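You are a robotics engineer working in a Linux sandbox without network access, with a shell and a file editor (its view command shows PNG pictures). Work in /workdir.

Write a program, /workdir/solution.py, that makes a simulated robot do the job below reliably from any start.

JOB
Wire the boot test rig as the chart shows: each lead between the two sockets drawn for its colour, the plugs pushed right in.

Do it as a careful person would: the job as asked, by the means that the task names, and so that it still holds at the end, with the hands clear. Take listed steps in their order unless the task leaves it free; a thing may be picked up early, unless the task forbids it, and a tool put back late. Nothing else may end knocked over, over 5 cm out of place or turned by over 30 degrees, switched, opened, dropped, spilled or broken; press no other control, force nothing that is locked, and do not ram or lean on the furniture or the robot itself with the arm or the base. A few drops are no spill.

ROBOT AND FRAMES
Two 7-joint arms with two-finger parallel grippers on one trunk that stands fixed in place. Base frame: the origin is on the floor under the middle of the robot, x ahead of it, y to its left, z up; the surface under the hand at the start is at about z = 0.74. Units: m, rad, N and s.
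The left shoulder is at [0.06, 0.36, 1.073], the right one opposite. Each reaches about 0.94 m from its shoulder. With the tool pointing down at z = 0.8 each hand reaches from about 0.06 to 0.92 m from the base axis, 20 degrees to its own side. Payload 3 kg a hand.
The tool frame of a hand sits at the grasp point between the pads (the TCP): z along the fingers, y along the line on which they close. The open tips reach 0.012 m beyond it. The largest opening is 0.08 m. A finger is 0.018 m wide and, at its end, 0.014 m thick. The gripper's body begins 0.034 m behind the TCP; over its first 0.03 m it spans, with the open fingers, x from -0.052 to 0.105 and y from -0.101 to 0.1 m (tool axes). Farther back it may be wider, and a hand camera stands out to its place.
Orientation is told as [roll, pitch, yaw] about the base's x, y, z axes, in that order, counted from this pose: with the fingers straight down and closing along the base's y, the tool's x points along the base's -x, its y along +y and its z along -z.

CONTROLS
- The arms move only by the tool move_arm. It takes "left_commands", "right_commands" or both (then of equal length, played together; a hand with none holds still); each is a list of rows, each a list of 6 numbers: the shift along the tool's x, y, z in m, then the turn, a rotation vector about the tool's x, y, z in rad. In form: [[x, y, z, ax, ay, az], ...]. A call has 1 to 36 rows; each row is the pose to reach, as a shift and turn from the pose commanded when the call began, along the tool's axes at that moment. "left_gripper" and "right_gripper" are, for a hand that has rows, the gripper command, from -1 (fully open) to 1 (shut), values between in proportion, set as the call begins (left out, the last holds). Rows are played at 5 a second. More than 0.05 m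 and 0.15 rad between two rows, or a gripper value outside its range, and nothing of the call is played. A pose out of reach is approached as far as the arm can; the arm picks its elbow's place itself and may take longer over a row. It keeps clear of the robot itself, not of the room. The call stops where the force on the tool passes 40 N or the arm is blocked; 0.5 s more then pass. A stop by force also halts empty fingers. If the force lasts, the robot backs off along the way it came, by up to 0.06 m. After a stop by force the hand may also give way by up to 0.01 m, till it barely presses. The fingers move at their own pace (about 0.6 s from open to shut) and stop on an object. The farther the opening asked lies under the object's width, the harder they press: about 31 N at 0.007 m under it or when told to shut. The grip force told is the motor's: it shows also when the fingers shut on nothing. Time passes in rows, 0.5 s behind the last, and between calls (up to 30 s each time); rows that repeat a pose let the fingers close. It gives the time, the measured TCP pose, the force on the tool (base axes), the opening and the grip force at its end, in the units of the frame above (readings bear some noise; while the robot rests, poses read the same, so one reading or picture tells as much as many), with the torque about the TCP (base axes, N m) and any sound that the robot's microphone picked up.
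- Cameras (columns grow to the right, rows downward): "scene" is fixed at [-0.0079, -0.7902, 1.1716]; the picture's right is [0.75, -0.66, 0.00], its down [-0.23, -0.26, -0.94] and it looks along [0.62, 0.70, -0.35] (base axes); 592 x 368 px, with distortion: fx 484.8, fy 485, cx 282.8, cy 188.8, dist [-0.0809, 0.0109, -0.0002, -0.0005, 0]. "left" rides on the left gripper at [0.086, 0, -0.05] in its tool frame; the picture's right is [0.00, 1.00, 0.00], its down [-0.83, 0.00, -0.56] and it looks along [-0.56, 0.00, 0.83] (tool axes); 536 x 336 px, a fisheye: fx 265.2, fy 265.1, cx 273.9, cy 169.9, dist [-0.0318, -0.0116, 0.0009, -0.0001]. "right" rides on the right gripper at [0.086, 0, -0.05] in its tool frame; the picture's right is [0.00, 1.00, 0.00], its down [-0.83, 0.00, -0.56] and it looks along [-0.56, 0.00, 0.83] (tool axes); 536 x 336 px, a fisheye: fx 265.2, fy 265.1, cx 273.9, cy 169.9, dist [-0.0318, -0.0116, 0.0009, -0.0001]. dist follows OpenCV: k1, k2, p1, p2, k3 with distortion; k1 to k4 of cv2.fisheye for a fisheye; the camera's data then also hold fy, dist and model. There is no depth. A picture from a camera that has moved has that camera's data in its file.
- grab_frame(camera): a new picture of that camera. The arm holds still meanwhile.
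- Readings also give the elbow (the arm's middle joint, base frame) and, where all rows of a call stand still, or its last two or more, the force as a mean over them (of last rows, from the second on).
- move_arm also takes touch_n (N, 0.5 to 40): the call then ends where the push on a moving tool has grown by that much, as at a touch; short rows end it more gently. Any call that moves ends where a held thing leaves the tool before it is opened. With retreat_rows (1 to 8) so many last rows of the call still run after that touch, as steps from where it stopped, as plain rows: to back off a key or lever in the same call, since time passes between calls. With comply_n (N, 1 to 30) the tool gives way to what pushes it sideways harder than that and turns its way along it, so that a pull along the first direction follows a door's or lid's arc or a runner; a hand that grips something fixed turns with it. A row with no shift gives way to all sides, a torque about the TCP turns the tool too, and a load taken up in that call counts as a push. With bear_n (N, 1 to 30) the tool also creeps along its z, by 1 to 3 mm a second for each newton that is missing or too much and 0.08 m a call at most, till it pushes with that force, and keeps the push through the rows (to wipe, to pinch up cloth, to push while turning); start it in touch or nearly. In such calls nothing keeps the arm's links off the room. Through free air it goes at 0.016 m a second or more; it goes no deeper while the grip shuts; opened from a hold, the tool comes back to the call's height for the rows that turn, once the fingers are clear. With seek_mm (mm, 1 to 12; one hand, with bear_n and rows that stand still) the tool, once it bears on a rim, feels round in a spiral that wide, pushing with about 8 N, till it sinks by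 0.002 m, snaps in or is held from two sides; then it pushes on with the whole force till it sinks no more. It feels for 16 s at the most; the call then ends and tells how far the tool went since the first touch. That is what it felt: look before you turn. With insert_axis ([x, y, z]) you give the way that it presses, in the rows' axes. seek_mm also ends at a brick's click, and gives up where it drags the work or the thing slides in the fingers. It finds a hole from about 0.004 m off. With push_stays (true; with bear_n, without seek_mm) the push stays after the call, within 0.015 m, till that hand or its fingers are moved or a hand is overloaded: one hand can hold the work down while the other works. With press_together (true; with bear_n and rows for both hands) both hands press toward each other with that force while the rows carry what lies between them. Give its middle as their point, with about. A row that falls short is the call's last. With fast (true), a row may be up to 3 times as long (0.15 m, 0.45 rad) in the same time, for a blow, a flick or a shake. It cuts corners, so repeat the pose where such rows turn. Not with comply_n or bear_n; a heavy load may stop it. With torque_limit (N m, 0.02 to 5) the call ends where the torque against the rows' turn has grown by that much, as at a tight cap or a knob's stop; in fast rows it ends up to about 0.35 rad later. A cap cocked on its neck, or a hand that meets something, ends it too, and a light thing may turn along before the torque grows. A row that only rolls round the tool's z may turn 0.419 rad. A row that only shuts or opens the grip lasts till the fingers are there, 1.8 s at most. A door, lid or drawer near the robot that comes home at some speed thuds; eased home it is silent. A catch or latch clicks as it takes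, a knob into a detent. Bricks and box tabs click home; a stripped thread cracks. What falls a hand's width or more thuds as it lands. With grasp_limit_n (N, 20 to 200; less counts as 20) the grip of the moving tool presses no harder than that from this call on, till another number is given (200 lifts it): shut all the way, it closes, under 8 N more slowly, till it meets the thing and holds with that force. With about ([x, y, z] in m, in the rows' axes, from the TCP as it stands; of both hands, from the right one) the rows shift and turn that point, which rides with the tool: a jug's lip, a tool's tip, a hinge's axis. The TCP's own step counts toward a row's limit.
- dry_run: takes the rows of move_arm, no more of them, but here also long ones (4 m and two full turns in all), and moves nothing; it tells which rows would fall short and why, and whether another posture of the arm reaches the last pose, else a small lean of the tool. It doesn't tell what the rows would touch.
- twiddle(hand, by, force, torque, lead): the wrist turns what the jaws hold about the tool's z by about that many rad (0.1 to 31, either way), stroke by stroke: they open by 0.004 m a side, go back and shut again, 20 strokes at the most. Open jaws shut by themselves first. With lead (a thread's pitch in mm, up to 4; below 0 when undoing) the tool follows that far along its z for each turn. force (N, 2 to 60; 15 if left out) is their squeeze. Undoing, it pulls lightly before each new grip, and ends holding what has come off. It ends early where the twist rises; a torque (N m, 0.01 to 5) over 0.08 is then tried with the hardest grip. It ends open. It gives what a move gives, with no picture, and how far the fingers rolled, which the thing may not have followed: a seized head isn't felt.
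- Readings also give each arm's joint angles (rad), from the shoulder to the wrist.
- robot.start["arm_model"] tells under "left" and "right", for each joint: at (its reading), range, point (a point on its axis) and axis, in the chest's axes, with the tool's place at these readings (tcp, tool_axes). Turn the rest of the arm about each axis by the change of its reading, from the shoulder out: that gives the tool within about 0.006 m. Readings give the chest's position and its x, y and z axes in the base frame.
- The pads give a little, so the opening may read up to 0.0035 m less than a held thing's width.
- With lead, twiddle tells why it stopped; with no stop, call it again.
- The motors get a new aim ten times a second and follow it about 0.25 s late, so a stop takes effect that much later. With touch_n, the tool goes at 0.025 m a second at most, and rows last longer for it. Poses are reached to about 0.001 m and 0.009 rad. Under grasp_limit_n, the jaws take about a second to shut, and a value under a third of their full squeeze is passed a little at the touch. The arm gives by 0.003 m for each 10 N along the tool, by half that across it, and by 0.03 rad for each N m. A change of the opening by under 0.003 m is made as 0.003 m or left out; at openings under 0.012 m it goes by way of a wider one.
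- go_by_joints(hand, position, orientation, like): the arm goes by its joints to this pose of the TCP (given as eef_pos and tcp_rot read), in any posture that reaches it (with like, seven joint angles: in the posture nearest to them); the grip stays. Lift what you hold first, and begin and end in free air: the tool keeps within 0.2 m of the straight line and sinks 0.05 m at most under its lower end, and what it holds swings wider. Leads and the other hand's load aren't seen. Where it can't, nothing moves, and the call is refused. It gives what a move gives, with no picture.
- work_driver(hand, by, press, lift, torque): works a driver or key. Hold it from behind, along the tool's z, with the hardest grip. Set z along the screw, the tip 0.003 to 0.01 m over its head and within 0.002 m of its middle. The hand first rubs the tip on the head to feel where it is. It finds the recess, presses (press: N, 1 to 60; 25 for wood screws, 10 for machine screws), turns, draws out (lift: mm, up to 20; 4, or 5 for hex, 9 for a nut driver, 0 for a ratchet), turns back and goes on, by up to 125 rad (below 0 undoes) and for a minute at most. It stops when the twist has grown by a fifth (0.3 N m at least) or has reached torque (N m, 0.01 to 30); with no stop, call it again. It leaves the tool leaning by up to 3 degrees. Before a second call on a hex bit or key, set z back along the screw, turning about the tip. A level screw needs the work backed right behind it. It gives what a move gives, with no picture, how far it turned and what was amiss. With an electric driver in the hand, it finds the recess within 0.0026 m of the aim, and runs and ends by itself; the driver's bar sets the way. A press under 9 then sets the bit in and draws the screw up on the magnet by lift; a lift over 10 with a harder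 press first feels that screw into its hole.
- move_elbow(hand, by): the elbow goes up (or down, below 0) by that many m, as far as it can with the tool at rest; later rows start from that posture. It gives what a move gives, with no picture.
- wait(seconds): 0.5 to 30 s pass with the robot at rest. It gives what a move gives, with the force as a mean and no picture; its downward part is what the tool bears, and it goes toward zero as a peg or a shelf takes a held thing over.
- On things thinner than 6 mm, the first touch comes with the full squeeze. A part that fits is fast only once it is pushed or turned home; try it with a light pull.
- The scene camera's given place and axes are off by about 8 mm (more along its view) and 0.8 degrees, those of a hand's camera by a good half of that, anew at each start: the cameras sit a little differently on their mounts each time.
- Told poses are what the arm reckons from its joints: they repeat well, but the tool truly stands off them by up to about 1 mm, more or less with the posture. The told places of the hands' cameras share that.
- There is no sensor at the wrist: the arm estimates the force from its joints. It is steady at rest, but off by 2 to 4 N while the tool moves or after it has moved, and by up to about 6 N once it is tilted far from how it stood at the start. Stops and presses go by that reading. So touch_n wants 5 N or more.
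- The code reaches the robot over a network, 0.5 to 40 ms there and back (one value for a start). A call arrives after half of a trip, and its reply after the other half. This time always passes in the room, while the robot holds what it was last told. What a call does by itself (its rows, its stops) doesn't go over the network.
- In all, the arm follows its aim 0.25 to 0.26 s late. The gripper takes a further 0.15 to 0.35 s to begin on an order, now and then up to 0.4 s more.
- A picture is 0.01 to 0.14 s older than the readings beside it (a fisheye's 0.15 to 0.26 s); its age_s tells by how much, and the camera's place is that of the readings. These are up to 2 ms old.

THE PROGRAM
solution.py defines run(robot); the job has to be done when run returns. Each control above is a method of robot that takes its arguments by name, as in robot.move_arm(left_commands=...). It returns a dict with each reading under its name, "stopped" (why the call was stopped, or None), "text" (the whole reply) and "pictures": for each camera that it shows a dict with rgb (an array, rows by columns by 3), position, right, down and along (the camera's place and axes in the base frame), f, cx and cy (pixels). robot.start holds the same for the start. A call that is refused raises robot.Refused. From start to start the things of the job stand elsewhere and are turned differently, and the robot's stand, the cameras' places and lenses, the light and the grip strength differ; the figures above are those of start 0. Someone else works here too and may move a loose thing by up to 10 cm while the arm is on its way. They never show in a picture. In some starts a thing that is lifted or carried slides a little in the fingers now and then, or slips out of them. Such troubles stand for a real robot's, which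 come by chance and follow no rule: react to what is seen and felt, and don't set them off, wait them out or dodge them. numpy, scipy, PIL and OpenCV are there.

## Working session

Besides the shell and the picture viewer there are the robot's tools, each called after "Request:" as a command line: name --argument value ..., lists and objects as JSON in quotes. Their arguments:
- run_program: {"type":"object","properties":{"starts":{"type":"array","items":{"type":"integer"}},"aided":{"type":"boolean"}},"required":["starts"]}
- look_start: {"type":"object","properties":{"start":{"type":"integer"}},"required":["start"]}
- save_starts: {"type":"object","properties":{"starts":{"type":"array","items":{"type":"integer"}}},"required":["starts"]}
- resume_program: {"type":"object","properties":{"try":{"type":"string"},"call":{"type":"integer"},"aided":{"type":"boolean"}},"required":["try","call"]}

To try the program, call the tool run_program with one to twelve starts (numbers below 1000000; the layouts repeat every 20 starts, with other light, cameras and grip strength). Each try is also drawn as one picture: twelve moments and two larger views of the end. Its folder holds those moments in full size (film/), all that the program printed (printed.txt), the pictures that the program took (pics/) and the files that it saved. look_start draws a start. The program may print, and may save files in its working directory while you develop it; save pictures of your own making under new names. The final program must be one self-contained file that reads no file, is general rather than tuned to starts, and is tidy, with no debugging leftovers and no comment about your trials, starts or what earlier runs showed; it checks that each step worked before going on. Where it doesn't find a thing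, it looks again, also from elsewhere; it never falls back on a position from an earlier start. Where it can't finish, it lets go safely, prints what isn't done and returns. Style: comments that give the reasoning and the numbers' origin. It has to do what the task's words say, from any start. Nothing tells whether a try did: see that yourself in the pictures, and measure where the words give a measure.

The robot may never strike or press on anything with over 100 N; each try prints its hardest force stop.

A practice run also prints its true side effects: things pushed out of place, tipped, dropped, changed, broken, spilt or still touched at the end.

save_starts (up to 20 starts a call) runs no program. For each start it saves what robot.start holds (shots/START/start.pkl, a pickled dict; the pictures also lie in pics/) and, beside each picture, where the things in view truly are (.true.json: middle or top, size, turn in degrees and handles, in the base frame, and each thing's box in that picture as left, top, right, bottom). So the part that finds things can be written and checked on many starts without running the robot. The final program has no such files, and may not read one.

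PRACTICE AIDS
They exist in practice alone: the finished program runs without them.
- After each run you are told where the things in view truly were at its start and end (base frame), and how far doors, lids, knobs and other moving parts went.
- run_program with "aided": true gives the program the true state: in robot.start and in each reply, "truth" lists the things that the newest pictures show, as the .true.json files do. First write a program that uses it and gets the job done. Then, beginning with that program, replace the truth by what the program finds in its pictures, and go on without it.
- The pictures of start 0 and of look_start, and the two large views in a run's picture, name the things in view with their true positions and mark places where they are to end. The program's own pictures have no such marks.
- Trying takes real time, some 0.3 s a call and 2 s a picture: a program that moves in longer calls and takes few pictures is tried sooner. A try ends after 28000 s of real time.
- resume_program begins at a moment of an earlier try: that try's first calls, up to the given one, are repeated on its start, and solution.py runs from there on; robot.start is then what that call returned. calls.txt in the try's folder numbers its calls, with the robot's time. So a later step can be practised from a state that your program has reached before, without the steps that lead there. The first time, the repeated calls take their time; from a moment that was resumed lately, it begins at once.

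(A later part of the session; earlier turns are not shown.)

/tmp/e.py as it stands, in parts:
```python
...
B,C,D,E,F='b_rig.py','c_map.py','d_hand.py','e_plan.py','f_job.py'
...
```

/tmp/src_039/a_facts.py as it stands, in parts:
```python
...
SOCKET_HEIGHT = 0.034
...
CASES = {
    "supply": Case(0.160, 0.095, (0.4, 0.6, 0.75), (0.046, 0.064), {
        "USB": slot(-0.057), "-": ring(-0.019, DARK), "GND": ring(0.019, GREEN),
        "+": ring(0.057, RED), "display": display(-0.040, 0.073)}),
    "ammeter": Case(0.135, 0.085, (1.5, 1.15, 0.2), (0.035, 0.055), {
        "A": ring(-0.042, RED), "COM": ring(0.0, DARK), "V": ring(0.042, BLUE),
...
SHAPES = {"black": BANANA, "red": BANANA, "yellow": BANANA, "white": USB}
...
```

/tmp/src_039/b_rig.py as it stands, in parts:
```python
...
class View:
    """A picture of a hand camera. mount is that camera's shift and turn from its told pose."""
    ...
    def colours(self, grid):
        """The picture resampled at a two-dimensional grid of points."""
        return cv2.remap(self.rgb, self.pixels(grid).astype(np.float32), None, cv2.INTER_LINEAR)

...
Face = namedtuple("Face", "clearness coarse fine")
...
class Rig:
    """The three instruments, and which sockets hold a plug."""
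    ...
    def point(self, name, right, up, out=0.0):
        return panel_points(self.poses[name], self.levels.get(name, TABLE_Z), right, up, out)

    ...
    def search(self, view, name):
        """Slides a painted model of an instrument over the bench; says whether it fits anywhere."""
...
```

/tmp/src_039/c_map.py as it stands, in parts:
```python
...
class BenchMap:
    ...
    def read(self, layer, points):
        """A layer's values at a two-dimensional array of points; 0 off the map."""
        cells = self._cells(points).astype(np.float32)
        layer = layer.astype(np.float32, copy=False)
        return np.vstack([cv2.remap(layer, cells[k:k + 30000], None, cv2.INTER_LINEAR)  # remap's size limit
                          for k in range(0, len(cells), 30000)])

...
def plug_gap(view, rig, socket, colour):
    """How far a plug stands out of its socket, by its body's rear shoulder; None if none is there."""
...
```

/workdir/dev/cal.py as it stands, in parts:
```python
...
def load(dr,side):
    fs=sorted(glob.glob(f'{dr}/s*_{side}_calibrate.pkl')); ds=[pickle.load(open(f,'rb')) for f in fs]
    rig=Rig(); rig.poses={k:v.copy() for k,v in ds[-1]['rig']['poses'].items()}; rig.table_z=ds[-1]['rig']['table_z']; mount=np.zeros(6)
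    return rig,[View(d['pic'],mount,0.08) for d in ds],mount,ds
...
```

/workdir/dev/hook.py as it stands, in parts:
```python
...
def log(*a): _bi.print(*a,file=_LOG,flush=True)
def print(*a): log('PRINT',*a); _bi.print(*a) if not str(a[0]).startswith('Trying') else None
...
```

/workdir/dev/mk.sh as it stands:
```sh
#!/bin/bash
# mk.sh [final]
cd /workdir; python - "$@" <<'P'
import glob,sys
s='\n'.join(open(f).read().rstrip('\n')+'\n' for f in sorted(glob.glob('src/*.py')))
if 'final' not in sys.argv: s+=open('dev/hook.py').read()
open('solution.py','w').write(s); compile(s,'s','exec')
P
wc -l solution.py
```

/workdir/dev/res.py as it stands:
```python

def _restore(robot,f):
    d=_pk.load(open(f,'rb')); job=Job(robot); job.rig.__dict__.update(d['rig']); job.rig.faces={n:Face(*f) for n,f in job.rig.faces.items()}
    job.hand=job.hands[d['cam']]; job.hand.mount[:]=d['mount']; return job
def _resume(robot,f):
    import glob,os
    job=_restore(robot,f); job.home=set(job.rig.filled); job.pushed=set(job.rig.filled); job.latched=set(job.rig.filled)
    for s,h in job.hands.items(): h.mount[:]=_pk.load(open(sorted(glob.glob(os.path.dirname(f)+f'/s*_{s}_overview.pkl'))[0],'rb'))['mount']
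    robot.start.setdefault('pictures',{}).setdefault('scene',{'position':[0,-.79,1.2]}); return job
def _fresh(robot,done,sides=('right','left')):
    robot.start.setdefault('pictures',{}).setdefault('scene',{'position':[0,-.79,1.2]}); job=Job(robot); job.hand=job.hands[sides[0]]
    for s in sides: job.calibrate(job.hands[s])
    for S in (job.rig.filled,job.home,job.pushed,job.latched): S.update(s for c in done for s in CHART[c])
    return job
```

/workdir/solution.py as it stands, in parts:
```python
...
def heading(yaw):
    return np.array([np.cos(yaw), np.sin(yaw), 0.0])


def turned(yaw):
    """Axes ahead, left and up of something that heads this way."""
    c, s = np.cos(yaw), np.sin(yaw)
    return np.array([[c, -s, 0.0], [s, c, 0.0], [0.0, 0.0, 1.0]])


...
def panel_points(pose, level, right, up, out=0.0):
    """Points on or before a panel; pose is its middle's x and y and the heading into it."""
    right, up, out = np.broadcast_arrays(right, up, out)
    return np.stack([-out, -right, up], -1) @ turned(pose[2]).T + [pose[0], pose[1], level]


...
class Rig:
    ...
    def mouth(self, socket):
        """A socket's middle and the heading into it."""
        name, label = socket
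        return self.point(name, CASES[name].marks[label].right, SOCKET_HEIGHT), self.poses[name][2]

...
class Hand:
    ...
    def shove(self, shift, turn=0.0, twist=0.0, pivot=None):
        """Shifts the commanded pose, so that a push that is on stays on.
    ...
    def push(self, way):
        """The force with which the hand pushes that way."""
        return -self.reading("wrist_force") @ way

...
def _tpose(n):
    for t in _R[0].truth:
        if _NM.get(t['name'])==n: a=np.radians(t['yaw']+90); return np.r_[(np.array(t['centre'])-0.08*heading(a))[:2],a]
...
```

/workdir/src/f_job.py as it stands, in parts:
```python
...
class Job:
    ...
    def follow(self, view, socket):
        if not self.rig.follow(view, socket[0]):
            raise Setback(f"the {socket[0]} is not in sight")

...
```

```bash
cd /workdir && n=$(grep -n "^PLUG_IN <white" runs/040_start5006/log.txt | sed -n 2p | cut -d: -f1); sed -n "$((n+12)),+75p" runs/040_start5006/log.txt | sed -E 's/ T\[[^]]*\]//; s/\{.touch_n.: /t/; s/ +/ /g; s/ \(right\): touch//' | cut -c1-125; cat dev/seq.py | head -30
```

```text
 #408 940.7 r n7 p[0.5483, -0.2704, 0.8159] r[0.0, -0.43, -0.17] F[-0.8, -0.2, -1.1] w0.015 
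 #409 PIC s073_right_insert
 follow dock -> True 0.66 dz 0.7
 #410 943.2 r n8 t10.0} p[0.5708, -0.2744, 0.7861] r[-0.01, -0.44, -0.17] F[-1.4, 1.1, -1.5] w0.015 
FEEL_IN [0.594, -0.278, 0.786, -0.164, 0.436]
 #411 944.4 r n3 t10.0} p[0.5787, -0.2705, 0.7859] r[0.0, -0.43, -0.16] F[-0.3, 1.0, -2.1] w0.015 
 #412 947.2 r n20 t6.0} p[0.5866, -0.2723, 0.786] r[-0.01, -0.44, -0.16] F[-0.4, 1.1, -0.9] w0.015 STOP 11
 #413 948.5 r n4 p[0.5828, -0.2761, 0.786] r[0.01, -0.44, -0.17] F[-0.2, 1.4, -2.0] w0.015 
 #414 950.5 r n15 t6.0} p[0.5877, -0.2763, 0.7857] r[0.01, -0.44, -0.17] F[-0.7, 0.6, -2.1] w0.015 STOP 8
 #415 951.9 r n4 p[0.5826, -0.2767, 0.7882] r[-0.0, -0.43, -0.16] F[-0.4, -0.7, -1.0] w0.015 
 #416 954.0 r n15 t6.0} p[0.5882, -0.2769, 0.7871] r[-0.0, -0.42, -0.16] F[-2.1, 1.1, -4.9] w0.015 STOP 8
 felt True [3.1 0.1 1. ]
PRESS (dock USB) white 0.0194
 #417 954.9 r n2 p[0.5884, -0.2769, 0.787] r[0.0, -0.42, -0.17] F[-9.6, -0.9, -4.3] w0.015 
 #418 957.1 r n8 p[0.5896, -0.2776, 0.7869] r[-0.0, -0.43, -0.16] F[-7.4, 0.4, -2.5] w0.015 
 #419 958.0 r n2 p[0.59, -0.278, 0.7869] r[-0.0, -0.43, -0.16] F[-10.6, -0.2, -2.5] w0.015 
 #420 960.1 r n8 p[0.5907, -0.2785, 0.7867] r[-0.01, -0.43, -0.16] F[-10.6, -0.7, -1.7] w0.015 
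 #421 962.2 r n8 p[0.5927, -0.2794, 0.7866] r[-0.01, -0.44, -0.16] F[-12.4, -2.7, 1.3] w0.015 
 #422 964.3 r n8 p[0.5955, -0.2817, 0.7864] r[-0.01, -0.43, -0.16] F[-13.2, -3.6, -1.6] w0.015 
 #423 966.5 r n8 p[0.5986, -0.2834, 0.7862] r[-0.01, -0.43, -0.16] F[-15.4, -2.9, 0.0] w0.015 
 #424 PIC s074_right_press
 follow dock -> True 0.52 dz 0.4
 #425 969.1 r n8 p[0.6021, -0.2858, 0.7859] r[-0.01, -0.43, -0.13] F[-12.3, -5.5, -1.1] w0.015 
 #426 971.2 r n8 p[0.6041, -0.2875, 0.7857] r[-0.01, -0.43, -0.09] F[-14.7, -5.6, -0.6] w0.015 
 #427 973.3 r n8 p[0.6079, -0.2891, 0.7858] r[-0.01, -0.43, -0.08] F[-11.8, -5.1, -2.2] w0.015 
 #428 PIC s075_right_press
 follow dock -> True 0.53 dz 0.3
 #429 975.9 r n8 p[0.6109, -0.2907, 0.7855] r[-0.01, -0.43, -0.05] F[-14.5, -5.1, -2.0] w0.015 
 #430 978.0 r n8 p[0.6132, -0.2926, 0.7856] r[-0.01, -0.43, -0.0] F[-13.2, -6.3, 0.1] w0.015 
 #431 PIC s076_right_press
 follow dock -> True 0.53 dz 0.4
 #432 980.6 r n8 p[0.6163, -0.2938, 0.7854] r[-0.01, -0.43, 0.04] F[-14.4, -5.9, -0.9] w0.015 
 #433 982.7 r n8 p[0.6164, -0.2939, 0.7854] r[-0.0, -0.43, 0.04] F[-20.9, -5.0, 0.6] w0.015 
 #434 984.8 r n8 p[0.6165, -0.2941, 0.7854] r[-0.01, -0.42, 0.05] F[-31.7, -4.4, 0.5] w0.015 
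 #435 987.0 r n8 p[0.6167, -0.2942, 0.7853] r[-0.01, -0.42, 0.05] F[-37.8, -7.0, 1.7] w0.015 
 #436 989.1 r n8 p[0.6167, -0.2943, 0.7848] r[-0.01, -0.42, 0.05] F[-28.8, -4.0, -2.0] w0.015 
 #437 991.2 r n8 p[0.6168, -0.2942, 0.7848] r[-0.01, -0.42, 0.05] F[-37.6, -4.9, 0.1] w0.015 
 #438 993.3 r n8 p[0.6169, -0.2943, 0.7846] r[-0.01, -0.42, 0.05] F[-35.7, -3.7, -0.8] w0.015 
 #439 995.5 r n8 p[0.6169, -0.2944, 0.7846] r[-0.01, -0.42, 0.04] F[-32.9, -2.4, -0.4] w0.015 
 #440 997.6 r n8 p[0.6169, -0.2944, 0.7846] r[-0.01, -0.43, 0.05] F[-34.6, -2.7, 1.8] w0.015 
 #441 999.7 r n8 p[0.617, -0.2944, 0.7846] r[-0.0, -0.42, 0.05] F[-34.6, 0.9, -1.3] w0.015 
 #442 PIC s077_right_press
 follow dock -> True 0.53 dz 0.4
 #443 1001.1 r n2 p[0.6168, -0.2944, 0.7843] r[-0.0, -0.44, 0.04] F[1.6, 5.2, -2.3] w0.015 
 press -> True 
 draw_back (dock USB) white 0.0194 -> None (0.0000 0.0000 0.0539)
 #444 1003.1 r n4 {'right_gripper': 0.3} p[0.6168, -0.2943, 0.7844] r[-0.0, -0.44, 0.04] F[-0.6, 0.1, 0.1] w0.0281 
 #445 1007.4 r n19 t8.0} p[0.6162, -0.2964, 0.8755] r[-0.0, -0.44, 0.04] F[-0.1, 0.2, 0.5] w0.0281 
WITHDRAW
 #446 1013.1 r n26 t8.0, 'right_gripper': -1.0} p[0.5766, -0.2972, 0.9902] r[0.0, -0.43, 0.04] F[-0.4, 0.6, -0.8] w0.0797 
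 #447 1015.2 r n8 {'right_gripper': -1.0} p[0.6023, -0.3452, 0.8873] r[0.0, 0.09, 0.06] F[-0.8, -0.6, -1.5] w0.0797 
 #448 PIC s078_right_gap
 follow dock -> True 0.69 dz 2.3
 plug_gap (dock USB) white -> 0.0000 
 gap (dock USB) white -> 0.0000 
OVERVIEW
 #449 1018.6 r n12 {'right_gripper': -1.0} p[0.4696, -0.0841, 1.0255] r[0.0, 0.17, 0.06] F[1.4, 0.7, 0.0] w0.0797 
 #450 PIC s079_right_overview
 follow supply -> True 0.66 dz 0.1
 follow ammeter -> True 0.83 dz -0.3
 follow dock -> True 0.66 dz 0.3
 #452 1022.5 r n10 {'right_gripper': 0.38} p[0.6148, -0.2945, 0.8751] r[-0.0, -0.43, 0.05] F[-1.1, 0.9, -1.8] w0.0248 
 #453 1026.8 r n19 t10.0} p[0.6158, -0.295, 0.7846] r[0.0, -0.44, 0.05] F[-1.2, 0.9, -1.2] w0.0248 
 #454 1028.6 r n4 {'right_gripper': 1.0} p[0.6156, -0.2948, 0.7846] r[0.0, -0.44, 0.05] F[-2.2, 0.7, -1.9] w0.015 
 #455 1030.7 r n8 p[0.5988, -0.2959, 0.7844] r[0.0, -0.44, 0.05] F[6.3, 2.0, -1.3] w0.015 
 #456 1032.0 r n4 p[0.5784, -0.2967, 0.7844] r[0.0, -0.44, 0.06] F[8.4, 4.1, -2.3] w0.015 
LAY_DOWN [0.404, -0.021, 0.755, 0.05, 0.436]
 #457 1033.1 r n36 t8.0} p[0.5762, -0.2977, 0.7838] r[-0.0, -0.43, 0.05] F[-3.6, 0.1, -1.2] w0.015 STOP 3
WAY_DOWN 0.7547
 #458 1033.8 r n1 t8.0} p[0.5762, -0.2977, 0.7838] r[-0.0, -0.43, 0.05] F[-4.0, -0.2, -1.1] w0.015 
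 #459 1034.9 r n3 t8.0} p[0.5761, -0.2976, 0.7833] r[0.0, -0.44, 0.05] F[-1.0, 0.2, -2.5] w0.015 STOP 3
 #460 1035.7 r n1 p[0.5759, -0.2971, 0.7836] r[-0.0, -0.43, 0.05] F[-0.7, 0.0, -5.9] w0.015 
 #461 1038.2 r n4 {'right_gripper': -1.0} p[0.5767, -0.2994, 0.7843] r[-0.0, -0.43, 0.05] F[-1.5, -6.1, 0.8] w0.0792 
 #462 1042.5 r n19 t8.0} p[0.5755, -0.2977, 0.8768] r[0.01, -0.44, 0.05] F[-0.4, 0.1, -1.6] w0.0801 
WITHDRAW
 #463 1048.2 r n26 t8.0, 'right_gripper': -1.0} p[0.5353, -0.2974, 0.9903] r[-0.0, -0.44, 0.05] F[-0.6, 0.4, -1.6] w0.0801 
# seq.py out dir pattern [max] : the last close view before each log line that matches
exec(open('/workdir/dev/lib.py').read()); import re
out,pat=sys.argv[1],sys.argv[2]; ims=[]
for dr in sys.argv[4:]:
    L=open(dr+'/log.txt').read().split('\n')
    for i,l in enumerate(L):
        if re.search(pat,l):
            xy=np.array(eval(re.search(r'(\[[^]]*\])',l).group(1)))[:2]
            c=[(np.linalg.norm(np.array(eval(m[11:]))[:2]-xy),k) for k,m in enumerate(L[:i]) if m.startswith('CLOSE_VIEW')][-3:]; k=min(c[::-1],key=lambda c:round(c[0],2))[1]
            f=next(m.split()[-1] for m in L[k:] if 'PIC' in m); d,rig,b=bmap(f'{dr}/{f}.pkl')
            td=next((m for m in L[i:i+2] if m.startswith("TOUCH_DOWN")),None)
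            im=cv2.resize(b.im,None,fx=2,fy=2,interpolation=cv2.INTER_CUBIC)
            if td:
                p=np.array(eval(td[11:td.index(']')+1])); o=float(td[td.index("]")+1:].split()[0]); p=advanced(p,FINGER_TIP*np.sin(p[4]))
                for s in (1,-1): cv2.polylines(im,[np.rint(2*b._cells(placed(np.array([(-.009,s*o/2),(.009,s*o/2),(.009,s*(o/2+.014)),(-.009,s*(o/2+.014))]),(*p[:2],p[3]))[0])+.5).astype(np.int32)],True,(0,255,0),1)
            c=2*b._cells(np.r_[xy,0]); t=cv2.getRectSubPix(im,(300,300),(float(c[0]),float(c[1])))[::-1,::-1].copy(); cv2.putText(t,dr.split('t')[-1]+' '+f[:4]+' '+l[:4],(4,16),0,0.5,(0,255,0),1); ims.append(t)
ims=ims[:int(sys.argv[3])]; n=min(5,len(ims)); ims+=[ims[0]*0]*(-len(ims)%n)
cv2.imwrite(out,np.vstack([np.hstack(ims[k:k+n]) for k in range(0,len(ims),n)]))
```

```bash
cd /workdir && python - <<'P'
import pickle,cv2,numpy as np,glob
ims=[]
for n in (69,73,74,77,78,80):
    f=glob.glob(f'runs/040_start5006/s{n:03d}_*.pkl')[0]; d=pickle.load(open(f,'rb')); im=d['pic']['rgb'][...,::-1].copy(); cv2.putText(im,f.split('/')[-1][:-4],(4,16),0,0.5,(0,255,0),1); ims.append(im)
cv2.imwrite('/tmp/a.png',np.vstack([np.hstack(ims[:3]),np.hstack(ims[3:])]))
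P
```

```text
(no output)
```

View /tmp/a.png

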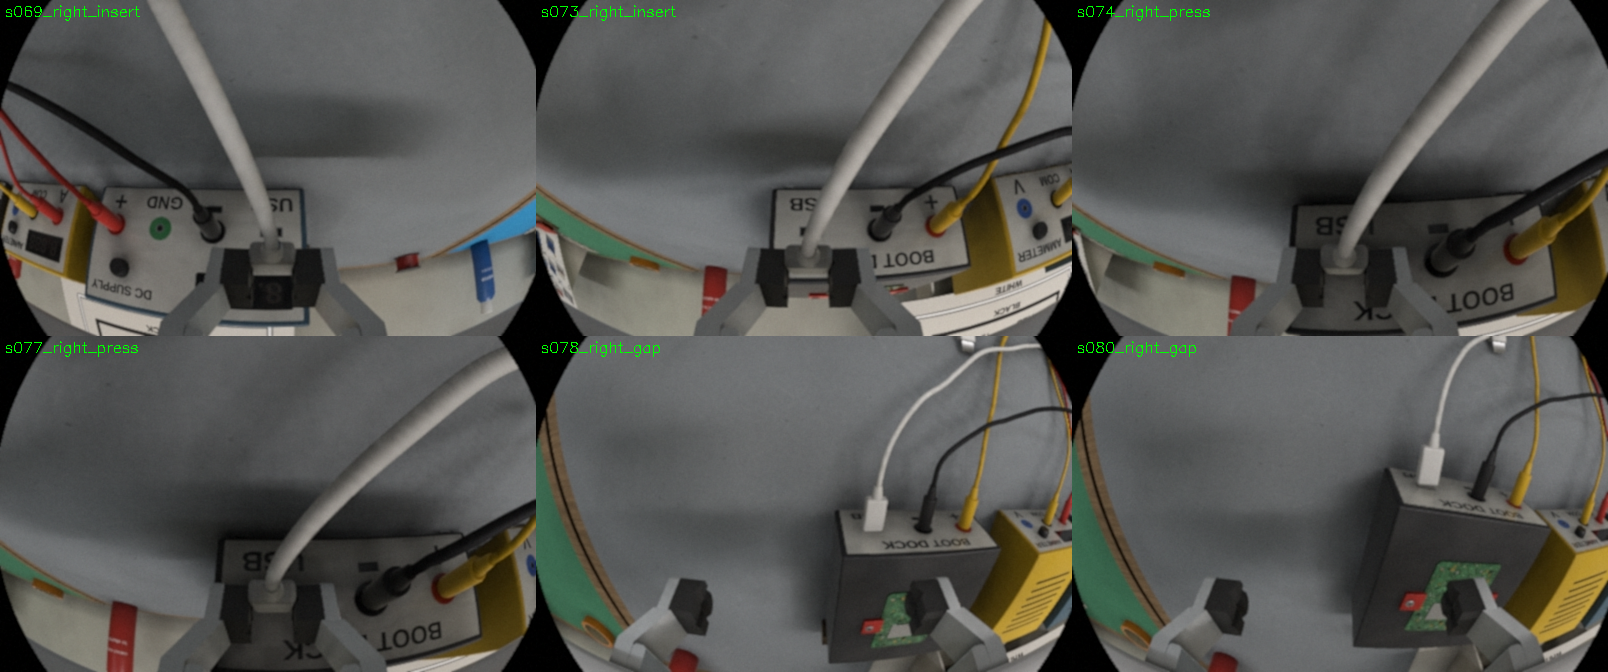

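```bash
cd /workdir && cat > dev/usb.py <<'P'
import re,sys,glob,numpy as np
for pat in sys.argv[1:]:
  for f in sorted(glob.glob(f'runs/{pat}*/log.txt')):
    L=open(f).read().split('\n')
    for i,l in enumerate(L):
        if l.startswith('INSERT') and 'white' in l:
            j=next((k for k in range(i,min(i+20,len(L))) if L[k].startswith('FEEL_IN')),None)
            if j is None: continue
            home=np.array(eval(L[j][8:])); h=np.array([np.cos(home[3]),np.sin(home[3]),0]); out=[]
            for m in L[j+1:j+70]:
                if m.startswith('PRESS'): out.append('|'); continue
                if m.startswith('  press') or 'felt False' in m: break
                g=re.search(r'p(\[[^]]*\]).*F(\[[^]]*\])',m)
                if g and ('|' in out or 'STOP' in m or 'HEARD' in m):
                    d=(np.array(eval(g.group(1)))-home[:3])@h*1000+9; F=-np.array(eval(g.group(2)))@h
                    out.append(f"{d:.1f}"+(f"/{F:.0f}" if '|' in out else '')+('S' if 'snap' in m else ''))
            print(f.split('/')[1].replace('_start',':'),l[8:11],' '.join(out[:14]))
P
python dev/usb.py 040 039
```

```text
040:5000 sup 0.4 2.5 | 2.8/8 2.9/10 3.8/12 4.1/12 6.0/13 8.5/13S 9.5/3
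040:5000 doc 0.7 3.6 | 3.8/8 4.4/10 7.6/12 9.8/11S 9.8/6
040:5001 sup -0.5 1.2 -0.5 0.6 -0.4 -0.5 -0.6 1.5 | 1.9/5 3.1/10 5.6/9 7.5/11 10.6/11
040:5001 doc 0.3 2.4 | 3.7/6 5.0/8 8.1/8 10.2/12S 10.2/3
040:5002 sup -0.2 1.5 2.2 | 2.2/6 3.3/10 4.0/11 4.3/13 5.9/16 9.5/13 12.3/13 14.8/13 18.2/15S 18.2/2
040:5002 doc 1.1 3.2 | 4.2/9 4.6/11 5.9/15 8.4/17 10.2/21S 10.1/2
040:5003 doc 1.8 3.9 | 4.3/8 5.5/9 7.6/12 11.1/7 13.7/11 16.8/11S 18.2/-2
040:5003 sup 0.9 3.4 | 4.4/8 4.8/10 7.9/11 10.0/13S 10.0/4
040:5006 sup 0.2 1.8 0.9 0.0 0.2 0.2 0.4 0.1 0.2 0.2 0.1 0.1 0.1 0.3
040:5006 doc 0.8 2.5 3.1 | 3.3/9 4.6/7 5.1/10 5.8/10 7.9/12 11.1/12 14.4/15 18.3/11 20.5/14 24.5/11
040:5006 doc -5.7 -9.8 -8.8 -2.3 | 0.6/1 0.8/11 0.9/18 1.3/25 1.3/3
040:5008 doc 0.5 2.7 | 3.7/10 4.1/7 5.4/11 9.3/10S 9.3/2
040:5008 sup 0.1 2.5 | 2.7/6 4.0/8 7.0/9 9.0/14S 9.0/3
040:5011 doc 1.7 4.1 | 5.3/7 6.3/10 10.2/9S 10.2/4
040:5011 sup -0.8 -0.8 -0.7 -0.6 -0.7 1.8 | 3.0/4 5.3/8 7.6/8S 7.8/3
040:5012 doc 3.4 6.3 | 6.4/6 7.6/10 9.7/12 12.9/10S 12.9/4
040:5012 sup 0.8 3.2 | 4.6/6 5.4/10 9.7/8S 9.7/1
040:5014 sup 0.4 1.1 0.4 1.2 0.3 0.6 2.7 | 3.1/7 4.0/8 5.5/14 8.3/11 10.4/13S 10.3/5
040:5014 doc 1.7 4.3 | 5.4/6 6.9/9 11.0/8S 11.0/3
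040:5015 sup -0.4 0.2 0.1 -0.5 2.3 | 2.3/7 3.5/14 4.7/16 7.2/14 10.7/12 12.6/16S 12.5/3
040:5015 doc 0.3 1.8 2.2 | 2.7/8 3.4/8 4.3/11 4.6/9 6.9/12 11.4/7 13.6/7 17.0/10 20.8/6 23.2/7
040:5016 sup 0.3 0.2 0.1 2.5 | 3.0/5 4.0/10 7.2/10 9.3/11S 9.3/3
040:5016 doc 0.6 4.5 | 4.6/6 7.4/9 9.6/10S 9.6/3
040:5018 sup 0.1 0.6 1.8 0.5 0.7 0.2 1.1 0.3 -0.0 0.2 0.3 0.1 0.2 0.2
040:5018 doc 0.7 2.5 0.6 2.4 3.1 | 3.2/6 3.8/12 4.1/12 4.4/9 5.9/12 9.6/10 14.5/7 17.0/8
040:5018 sup 0.8 2.5 1.8 1.2 1.2 1.0 1.5 0.6 2.6 | 2.9/7 3.6/10 4.0/9 4.3/13
039:1004 doc 0.9 4.3 | 4.3/4 6.1/7 9.1/8 12.0/9 15.8/7 18.9/7 21.4/9 25.1/7 27.4/8 31.2/8 33.5/10
039:1004 sup 2.2 4.6 | 4.6/5 5.7/9 6.3/11 9.1/13 11.6/13 14.8/13 18.8/11 21.3/12 23.3/15S 23.3/3
039:1005 sup -0.9 1.5 | 1.6/9 2.4/10 2.7/11 4.1/17 6.5/18 8.7/19S 8.7/1
039:1005 doc 1.7 1.9 1.8 3.7 | 4.0/7 4.4/9 5.2/10 5.7/15 7.9/13 9.6/16 12.0/20S 12.0/2
039:1007 sup 0.7 0.4 0.6 3.0 | 3.4/9 4.3/7 5.6/12 8.3/9 10.9/13S 10.8/1
039:1007 doc -0.3 0.0 0.0 4.0 | 4.5/6 7.3/8 10.1/8S 10.1/2
039:1009 doc 0.9 3.7 | 4.2/5 5.5/8 9.5/7S 9.5/3
039:1009 sup -0.3 2.3 | 2.4/7 2.9/9 3.3/10 4.4/16 7.8/16S 8.7/2
039:1010 sup -0.5 1.6 | 1.8/10 2.6/8 3.2/12 5.3/13 7.5/16 11.6/12S 11.7/4
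039:1010 doc 1.0 3.3 | 3.5/10 4.6/10 6.6/12 10.0/11 12.5/11S 12.5/6
039:1013 doc 3.0 5.6 | 5.7/7 7.3/9 10.9/9 13.7/8 17.4/7 19.4/7 22.9/9 25.8/8 29.1/7 32.4/7 35.3/8
039:1013 sup -0.2 1.7 | 3.3/5 4.5/8 7.6/8S 8.1/2
039:1017 sup 0.4 0.6 3.3 | 3.7/6 4.6/8 5.7/11 8.2/12 12.1/11 14.7/13S 14.7/2
039:1017 doc 0.8 3.9 | 3.9/7 5.2/9 7.5/10 11.0/11S 11.0/4
039:1019 doc -2.7 0.7 | 1.2/7 3.0/9 6.7/7S 6.7/5
039:1019 sup 0.6 4.8 | 4.8/6 7.5/8 9.8/9S 9.7/4
039:2009 sup 1.2 3.2 | 3.7/7 4.6/10 5.0/9 7.3/12 10.4/7S 10.6/4
039:2009 doc 1.2 3.9 | 3.9/8 4.4/8 5.7/12 9.1/8S 9.2/2
039:2010 sup 0.1 3.1 | 3.1/5 3.7/10 6.1/11 9.3/12 11.4/12 14.9/12 18.4/9 19.9/13S 19.9/3
039:2010 doc 1.1 4.1 | 5.2/4 6.5/10 10.7/8 13.4/9S 13.5/2
039:3009 sup 1.7 3.5 | 3.9/11 4.2/8 4.9/12 5.1/8 5.1/12 5.3/10 6.7/18 10.5/13S 10.5/4
039:3009 doc 0.4 2.9 | 3.0/11 4.7/8 5.9/10 9.4/13S 9.3/3
039:3010 sup 0.3 3.8 | 4.0/6 5.6/9 8.5/10 10.9/11 12.8/12 15.8/11S 15.8/2
039:3010 doc 0.9 3.4 | 3.5/4 4.8/9 7.6/10 10.2/11 13.9/9 16.7/9 20.5/9S 20.4/5
```

```bash
cd /workdir && sed -n "975,1020p" runs/040_start5006/log.txt | sed -E 's/ T\[[^]]*\]//; s/\{.touch_n.: /t/; s/ +/ /g; s/ \(right\): touch//' | cut -c1-125; grep -l "HEARD pop" runs/*/log.txt
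```

```text
 follow dock -> True 0.68 dz 2.0
 plug_gap (dock USB) white -> None 
 gap (dock USB) white -> None 
PRINT Trying again: the white plug is not in its socket
ADVANCE white
OVERVIEW
 #635 1343.6 r n12 {'right_gripper': -1.0} p[0.4708, -0.0865, 1.0271] r[0.0, 0.18, 0.06] F[-2.0, 0.5, -1.2] w0.0801 
 #636 PIC s126_right_overview
 follow supply -> True 0.65 dz 0.0
 follow ammeter -> True 0.83 dz -0.6
 follow dock -> True 0.71 dz 0.8
CLOSE_VIEW [0.454, -0.245, 0.74]
 #637 1347.4 r n9 {'right_gripper': -1.0} p[0.4943, -0.2435, 0.8916] r[-0.0, 0.38, 0.06] F[0.1, 0.4, -0.9] w0.0801 
 #638 PIC s127_right_close_view
 dry right hand would fall short: row 6, 7 (row 6: joint 1 at its end (1 is at the shoulder); short by 0.066 m and 0.0 rad; a
PLUG_IN <white [0.461, -0.243] 8 s1.01 n50> ((supply USB) (dock USB)) right (dock USB) back
TOUCH_DOWN [0.454, -0.244, 0.755, 0.132, 0.436] 0.0250
 #641 1349.9 r n9 {'right_gripper': 0.38} p[0.4545, -0.2438, 0.8756] r[-0.0, -0.43, 0.13] F[-0.2, 1.7, -0.8] w0.0247 
 #642 1354.9 r n22 t10.0} p[0.4545, -0.243, 0.7687] r[0.0, -0.44, 0.13] F[-1.6, 0.0, 0.7] w0.0247 
 #643 1358.5 r n17 t6.0} p[0.4547, -0.2431, 0.7555] r[-0.0, -0.44, 0.14] F[0.2, 1.9, -1.3] w0.0247 STOP 15
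 #644 1360.2 r n4 {'right_gripper': 1.0} p[0.4547, -0.2431, 0.7555] r[-0.0, -0.44, 0.14] F[0.2, 1.7, -1.4] w0.015 
 #645 1362.1 r n7 t10.0} p[0.4245, -0.2475, 0.7577] r[-0.0, -0.44, 0.14] F[-1.4, 0.7, -1.9] w0.015 
INSERT (dock USB) white 0.0000
 #646 1370.4 r n36 t8.0} p[0.4777, -0.2764, 0.8751] r[0.0, -0.44, 0.09] F[-0.9, 1.4, -0.7] w0.015 
 #647 1373.9 r n15 t8.0} p[0.5356, -0.3059, 0.8748] r[0.01, -0.43, 0.05] F[-1.1, 0.6, -2.2] w0.015 
 #648 PIC s128_right_insert
 follow dock -> True 0.70 dz 1.0
 #649 1376.2 r n7 p[0.57, -0.3054, 0.8159] r[-0.0, -0.44, 0.06] F[0.6, 0.5, -1.5] w0.015 
 #650 PIC s129_right_insert
 follow dock -> True 0.64 dz 0.3
 #651 1378.8 r n8 t10.0} p[0.5925, -0.3027, 0.7864] r[0.0, -0.44, 0.08] F[-0.6, 2.2, 0.7] w0.015 
FEEL_IN [0.616, -0.302, 0.786, 0.073, 0.436]
 #652 1379.9 r n3 t10.0} p[0.5992, -0.2989, 0.7867] r[-0.0, -0.44, 0.07] F[-4.9, 0.9, 2.1] w0.015 
 #653 1381.3 r n21 t6.0} p[0.601, -0.2986, 0.7878] r[0.0, -0.44, 0.07] F[-2.8, 1.9, 2.1] w0.015 STOP 4
 #654 1382.6 r n4 p[0.5972, -0.3022, 0.784] r[-0.0, -0.44, 0.08] F[-3.6, 2.5, 0.8] w0.015 HEARD pop 
 #655 1384.0 r n23 t6.0} p[0.5982, -0.3024, 0.7841] r[-0.0, -0.44, 0.07] F[-2.9, 1.6, 0.7] w0.015 STOP 5
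 #656 1385.4 r n4 p[0.5954, -0.2986, 0.7844] r[0.0, -0.43, 0.07] F[-2.5, 0.5, -1.3] w0.015 
 #657 1388.3 r n24 t6.0} p[0.6044, -0.2977, 0.785] r[0.0, -0.43, 0.07] F[-0.8, 0.1, -1.1] w0.015 STOP 12
 felt True [-2.8 4.7 -0.7]
PRESS (dock USB) white 0.0303
 #658 1389.3 r n2 p[0.6072, -0.2974, 0.7856] r[0.0, -0.43, 0.07] F[-1.3, -0.1, -0.1] w0.015 
 #659 1390.2 r n2 p[0.6075, -0.2976, 0.7856] r[0.0, -0.43, 0.07] F[-10.9, -0.4, 2.7] w0.015 
 #660 1392.3 r n8 p[0.6075, -0.2975, 0.7856] r[-0.0, -0.43, 0.07] F[-17.7, -0.7, 0.0] w0.015 
 #661 1394.4 r n8 p[0.6078, -0.2961, 0.7854] r[0.0, -0.42, 0.07] F[-24.9, -0.5, 0.1] w0.015 
 #662 PIC s130_right_press
 follow dock -> True 0.54 dz 0.7
runs/040_start5006/log.txt
```

```bash
cd /workdir && ls runs/040_start5006/*.pkl | sed -n 81,125p | sed 's/.*\///; s/_right//; s/.pkl//' | tr '\n' ' '; cat > dev/pics.py <<'P'
# pics.py out dir cols scale n...
import pickle,cv2,numpy as np,glob,sys
out,dr,cols,sc=sys.argv[1],sys.argv[2],int(sys.argv[3]),float(sys.argv[4]); ims=[]
for n in sys.argv[5:]:
    f=glob.glob(f'{dr}/s{int(n):03d}_*.pkl')[0]; d=pickle.load(open(f,'rb')); im=cv2.resize(d['pic']['rgb'][::-1,::-1,::-1].copy(),None,fx=sc,fy=sc,interpolation=cv2.INTER_CUBIC); cv2.putText(im,f.split('/')[-1][:-4],(4,16),0,0.5,(0,255,0),1); ims.append(im)
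ims+=[ims[0]*0]*(-len(ims)%cols)
cv2.imwrite(out,np.vstack([np.hstack(ims[k:k+cols]) for k in range(0,len(ims),cols)]))
P
```

```text
s080_gap s081_gap s082_gap s083_press s084_press s085_press s086_press s087_press s088_press s089_press s090_press s091_press s092_press s093_gap s094_gap s095_gap s096_press s097_press s098_press s099_gap s100_gap s101_gap s102_overview s103_gap s104_gap s105_gap s106_press s107_press s108_gap s109_gap s110_gap s111_press s112_press s113_press s114_gap s115_gap s116_gap s117_gap s118_gap s119_gap s120_press s121_press s122_press s123_gap s124_gap 
```

```bash
cd /workdir && python dev/pics.py /tmp/a.png runs/040_start5006 3 1 93 99 103 114 123 124 125 129 134
```

```text
(no output)
```

View /tmp/a.png

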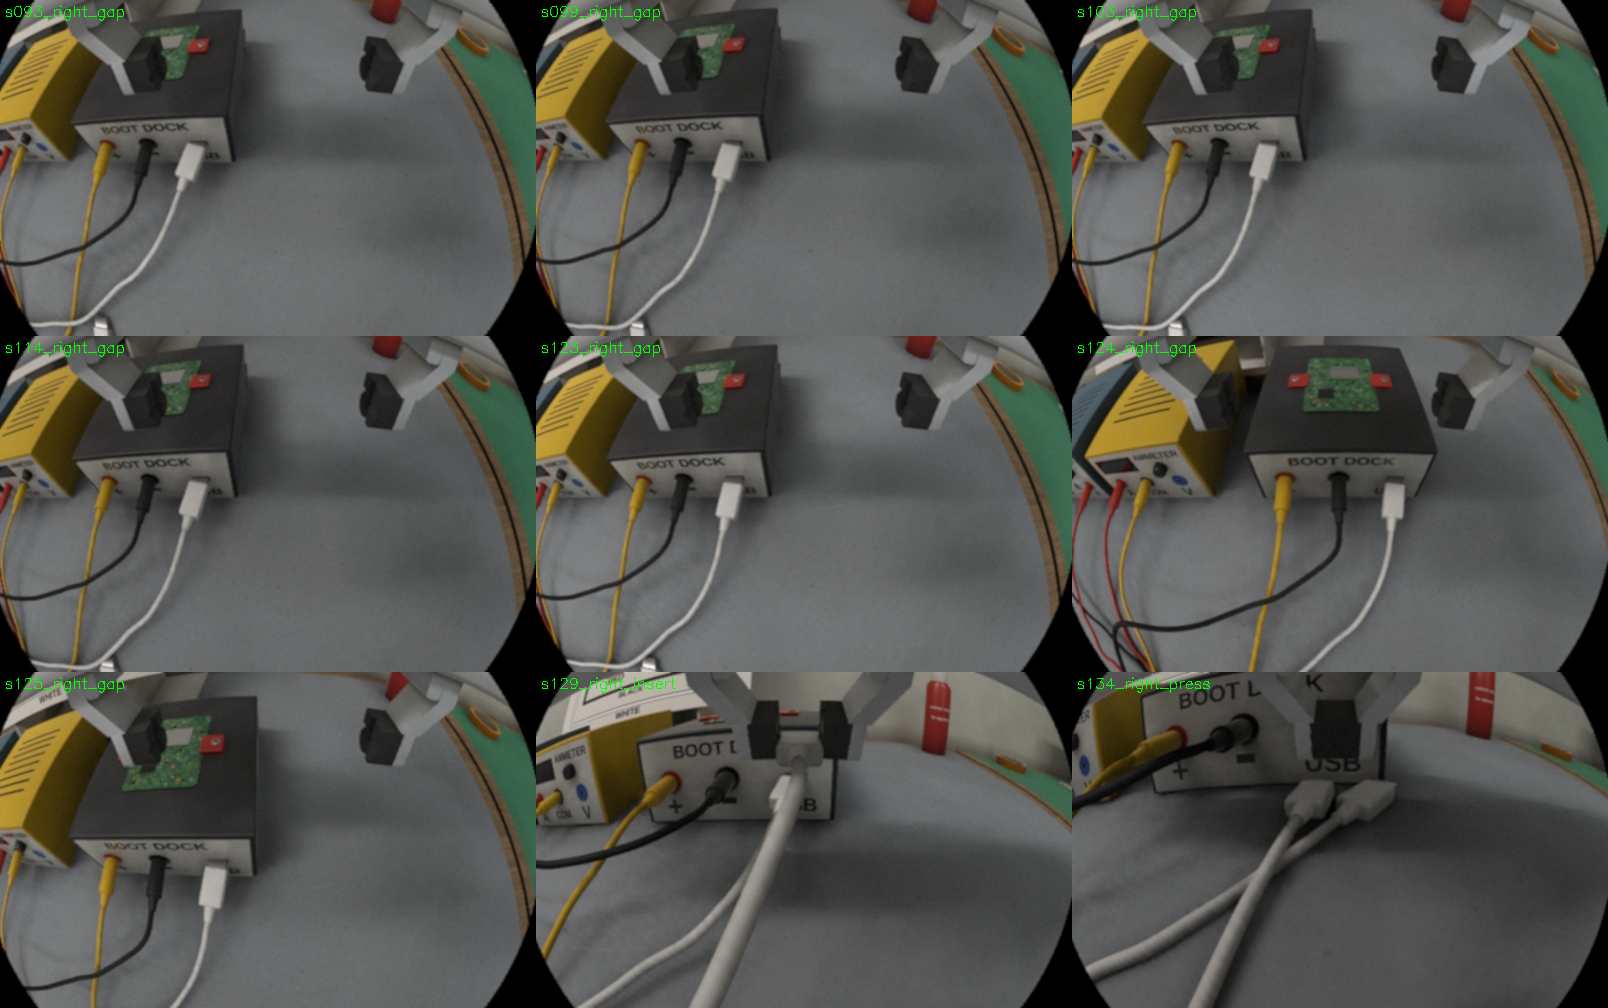

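```bash
cd /workdir && ls runs/040_start5006 | grep -v pkl; sed -n 420,432p runs/040_start5006/calls.txt | cut -c1-200; grep -c snap runs/040_start5006/calls.txt; for d in runs/0[34]*; do [ -f $d/log.txt ] && echo -n "$(basename $d | sed s/_start/:/) $(grep -c 'HEARD.*snap' $d/log.txt) | "; done; python - <<'P'
import pickle
d=pickle.load(open('/workdir/runs/040_start5006/s077_right_press.pkl','rb')); print(d['last'].keys()); print(d['last']['text'])
P
```

```text
calls.txt
film
film.png
log.txt
pics
printed.txt
solution.py
420 960.1 s move_arm
421 962.2 s move_arm
422 964.3 s move_arm
423 966.5 s move_arm
424 966.5 s grab_frame
425 969.1 s move_arm
426 971.2 s move_arm
427 973.3 s move_arm
428 973.3 s grab_frame
429 975.9 s move_arm
430 978.0 s move_arm
431 978.0 s grab_frame
432 980.6 s move_arm
0
030:10 0 | 031:10 1 | 032:24 8 | 032:25 8 | 032:27 8 | 032:28 8 | 032:29 7 | 032:30 8 | 032:31 8 | 032:32 8 | 032:34 8 | 032:35 8 | 032:36 8 | 032:38 8 | 033:29 0 | 034:29 0 | 035:40 8 | 035:41 8 | 035:42 8 | 035:43 8 | 035:45 8 | 035:46 8 | 035:47 8 | 035:49 8 | 035:50 8 | 035:53 8 | 035:57 8 | 035:59 8 | 037:777009 0 | 038:777009 1 | 039:1004 8 | 039:1005 8 | 039:1007 8 | 039:1009 8 | 039:1010 8 | 039:1013 8 | 039:1017 8 | 039:1019 8 | 039:2009 8 | 039:2010 8 | 039:3009 8 | 039:3010 8 | 040:5000 8 | 040:5001 8 | 040:5002 8 | 040:5003 8 | 040:5006 6 | 040:5008 8 | 040:5011 8 | 040:5012 8 | 040:5014 8 | 040:5015 8 | 040:5016 8 | 040:5018 8 | dict_keys(['stopped', 'text', 'time', 'left_eef_pos', 'left_tcp_rot', 'left_wrist_force', 'left_torque', 'left_gripper_width', 'left_gripper_force', 'left_joint angles', 'left_elbow', 'right_eef_pos', 'right_tcp_rot', 'right_wrist_force', 'right_torque', 'right_gripper_width', 'right_gripper_force', 'right_joint angles', 'right_elbow', "right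 joints allow a turn about the tool's z of", 'chest position', 'chest axes'])
time: 999.7
left_eef_pos: [0.3796, 0.5993, 1.0304]
left_tcp_rot: [-0.002, -0.002, 0.0]
left_wrist_force: [1.1, 0.5, -0.1]
left_torque: [0.2, 0.0, -0.29]
left_gripper_width: 0.0801
left_gripper_force: 0.1
left_joint angles: [-0.586, -0.401, -0.056, 2.601, -0.024, 0.942, -0.621]
left_elbow: [0.0181, 0.337, 1.396]
right_eef_pos: [0.617, -0.2944, 0.7846]
right_tcp_rot: [-0.005, -0.422, 0.047]
right_wrist_force: [-34.6, 0.9, -1.3]
right_torque: [-0.28, 0.1, 0.14]
right_gripper_width: 0.015
right_gripper_force: 42.9
right_joint angles: [1.916, -1.382, -1.908, 2.238, -2.042, 0.979, 1.141]
right_elbow: [0.2402, -0.6309, 1.1061]
right joints allow a turn about the tool's z of: [1.047, -5.061]
chest position: [-0.0006, 0.0, 1.073]
chest axes: [[1.0, 0.0, 0.0008], [0.0, 1.0, 0.0], [-0.0008, 0.0, 1.0]]
```

```bash
cd /workdir && cat dev/lib.py | head -30; cat > dev/gp.py <<'P'
# gp.py dir socket-name label colour n... : rectified strips of plug_gap
exec(open('/workdir/dev/lib.py').read())
dr,name,label,colour=sys.argv[1:5]; ims=[]
for n in sys.argv[5:]:
    f=glob.glob(f'{dr}/s{int(n):03d}_*.pkl')[0]; d=pickle.load(open(f,'rb')); rig=Rig(); rig.__dict__.update(d['rig']); rig.faces={n:Face(*f) for n,f in rig.faces.items()}
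    v=View(d['pic'],d['mount'],0.08); rig.follow(v,name); g=plug_gap(v,rig,(name,label),colour)
    out,side=np.meshgrid(np.arange(-0.005,0.055,0.00025),np.arange(-0.015,0.0151,0.00025),indexing='ij')
    im=np.clip(v.colours(rig.point(name,CASES[name].marks[label].right+side,SOCKET_HEIGHT,out))*1.3,0,255).astype(np.uint8)[...,::-1].copy()
    for o in (0,SHAPES[colour].length): im[int((o+0.005)/0.00025),::4]=(0,255,0)
    cv2.putText(im,f'{n} {None if g is None else round(g*1000,1)}',(2,12),0,0.4,(0,0,255),1); ims.append(im)
cv2.imwrite('/tmp/a.png',np.hstack(ims))
P
python dev/gp.py runs/040_start5006 dock USB white 78 80 81 93 94 99 100 103 104 123 124 125
```

```text
import sys,glob,time,pickle,os
exec(''.join(open(f).read() for f in sorted(glob.glob('/workdir/src/*.py'))))
def load(f): return pickle.load(open(f,'rb'))
NM={'bench supply':'supply','ammeter':'ammeter','boot dock':'dock'}
def tpose(T): return {NM[t['name']]:np.r_[(np.array(t['centre'])-0.08*heading(np.radians(t['yaw']+90)))[:2],np.radians(t['yaw']+90)] for t in T if t['name'] in NM}
def restore(f):
    d=load(f); rig=Rig(); rig.__dict__.update(d['rig']); rig.faces={n:Face(0,f[0.002],f[0.001]) if isinstance(f,dict) else Face(*f) for n,f in rig.faces.items()}; return d,rig,View(d['pic'],d['mount'],d['last'][d['cam']+'_gripper_width'])
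def tool(d):
    h=d['cam']; return np.array(d['last'][h+'_eef_pos']),Rotation.from_euler('xyz',d['last'][h+'_tcp_rot']).as_matrix()@tool_axes(0,0)
def bmap(f):
    d,rig,view=restore(f); mid,yaw=rig.front()
    b=BenchMap(view,rig,mid+turned(yaw)@[-0.16,0,0],0.24,0.42) if 'overview' in f else BenchMap(view,rig,np.r_[view.place()[:2]+0.02*heading(yaw)[:2],0.74],0.18,0.22)
    xs,ys=[np.arange(n)*b.CELL+c for n,c in zip(b.seen.shape,b.corner)]
    b.im=np.clip(view.colours(np.stack(np.meshgrid(xs,ys,[b.level],indexing='ij'),-1)[:,:,0]),0,255).astype(np.uint8)[:,:,::-1].copy()
    return d,rig,b
```

View /tmp/a.png

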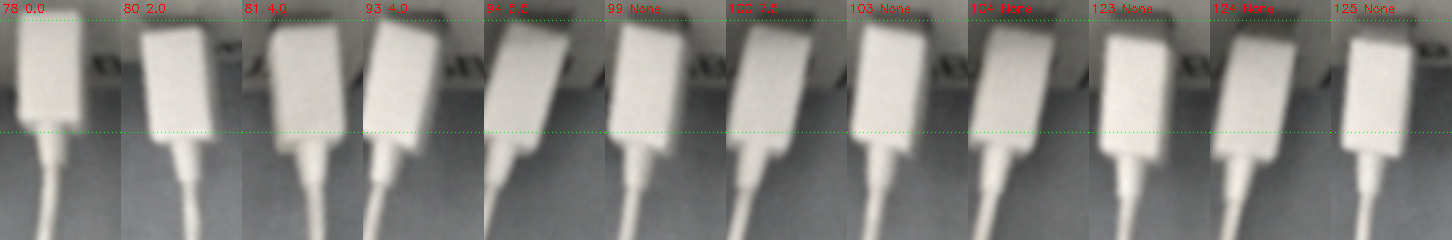

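```bash
cd /workdir && dev/mk.sh && cat dev/res.py >> solution.py && cat >> solution.py <<'P'
def _show(job,tag):
    r=job.hand.robot.r.grab_frame(camera='right'); _R[0].truth=r.get('truth',[])
    t=_tpose('dock'); T=[q for q in _R[0].truth if q['name'].startswith('white') and 'plug' in q['name']]
    if t is None or not T: _bi.print(tag,'unseen',job.hand.reply.get('heard')); return
    m=panel_points(t,0.74,0.043,0.034); p=min(T,key=lambda q:np.linalg.norm(q['centre']-m)); dk=[q for q in _R[0].truth if q['name']=='boot dock'][0]
    _bi.print(tag,np.round((m-p['centre'])@turned(t[2])*1000-[14.5,0,0],1).tolist(),p['yaw'],p['tilt'],dk['yaw'],np.round(job.hand.push(turned(t[2]))).tolist(),job.hand.reply.get('heard') or '')
    return r,p
def _run(robot):
    job=_resume(robot,'/workdir/runs/040_start5006/s077_right_press.pkl'); h=job.hand
    r,p=_show(job,'home?'); _bi.print(list(r.keys()),p)
    yaw=job.rig.mouth(('dock','USB'))[1]
    for k in range(5):
        h.shove(-0.002*heading(yaw)); _show(job,f'pull{k}')
P
```

```text
1879 solution.py
```

Request:
resume_program --try "040_start5006" --call 443 --aided true

```text
start 5006: the program ran to its end; ended at 1006 s after 11 calls; force stops 0; side effects: white test lead a is still touched; picture: runs/041_start5006/film.png
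truly, at the start (base frame, m): black lead middle [0.441, 0.231, 0.743]; black test plug middle [0.508, 0.084, 0.746], turned 28.0 degrees; black test plug middle [0.556, 0.092, 0.746], turned 33.0 degrees; red lead middle [0.5, -0.217, 0.743]; red test plug middle [0.489, -0.087, 0.746], turned -6.0 degrees; red test plug middle [0.537, -0.092, 0.746], turned -6.0 degrees; yellow lead middle [0.394, 0.208, 0.744]; yellow test plug middle [0.361, 0.086, 0.746], turned 0.0 degrees; yellow test plug middle [0.408, 0.076, 0.746], turned -1.0 degrees; white lead middle [0.405, -0.36, 0.742]; white data plug middle [0.372, -0.195, 0.744], turned 3.0 degrees; white data plug middle [0.42, -0.193, 0.744], turned 3.0 degrees; boot dock middle [0.661, -0.236, 0.774], turned -98.0 degrees; bench supply middle [0.694, 0.103, 0.787], turned -87.0 degrees; ammeter middle [0.704, -0.067, 0.782], turned -87.0 degrees
truly, at the end (base frame, m): black lead middle [0.496, -0.076, 0.776]; black test plug middle [0.615, -0.251, 0.774], turned 92.0 degrees; black test plug middle [0.602, 0.117, 0.774], turned -87.0 degrees; red lead middle [0.497, -0.032, 0.762]; red test plug middle [0.607, 0.041, 0.774], turned -87.0 degrees; red test plug middle [0.611, -0.03, 0.774], turned -87.0 degrees; yellow lead middle [0.492, -0.139, 0.756]; yellow test plug middle [0.614, -0.209, 0.774], turned 92.0 degrees; yellow test plug middle [0.613, -0.072, 0.774], turned 93.0 degrees; white lead middle [0.427, -0.191, 0.75]; white data plug middle [0.614, -0.296, 0.774], turned -87.0 degrees; white data plug middle [0.459, -0.227, 0.744], turned -80.0 degrees; boot dock middle [0.707, -0.25, 0.774], turned -88.0 degrees; ammeter middle [0.704, -0.067, 0.782], turned -87.0 degrees; bench supply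 middle [0.694, 0.103, 0.787], turned -87.0 degrees; wiring chart middle [0.918, -0.006, 0.917], turned -87.0 degrees
home? [0.9, 0.1, 0.0] -87.0 89 -87.0 [-2.0, -5.0, 2.0] 
['stopped', 'text', 'taken', 'truth', 'pictures'] {'name': 'white data plug', 'centre': [0.622, -0.294, 0.774], 'size': [0.016, 0.008, 0.047], 'yaw': -87.0, 'tilt': 89, 'foot_top_z': [0.77, 0.779]}
pull0 [-0.1, 0.1, 0.0] -87.0 89 -87.0 [-7.0, -2.0, 5.0] 
pull1 [0.8, -0.9, 0.0] -87.0 89 -87.0 [-6.0, -3.0, 5.0] 
pull2 [0.9, 0.1, 0.0] -87.0 89 -87.0 [-7.0, -3.0, 5.0] 
pull3 [0.1, 0.7, 0.0] -87.0 89 -88.0 [-5.0, -3.0, 5.0] 
pull4 [0.0, -0.3, 0.0] -87.0 89 -88.0 [-5.0, -2.0, 4.0]
```

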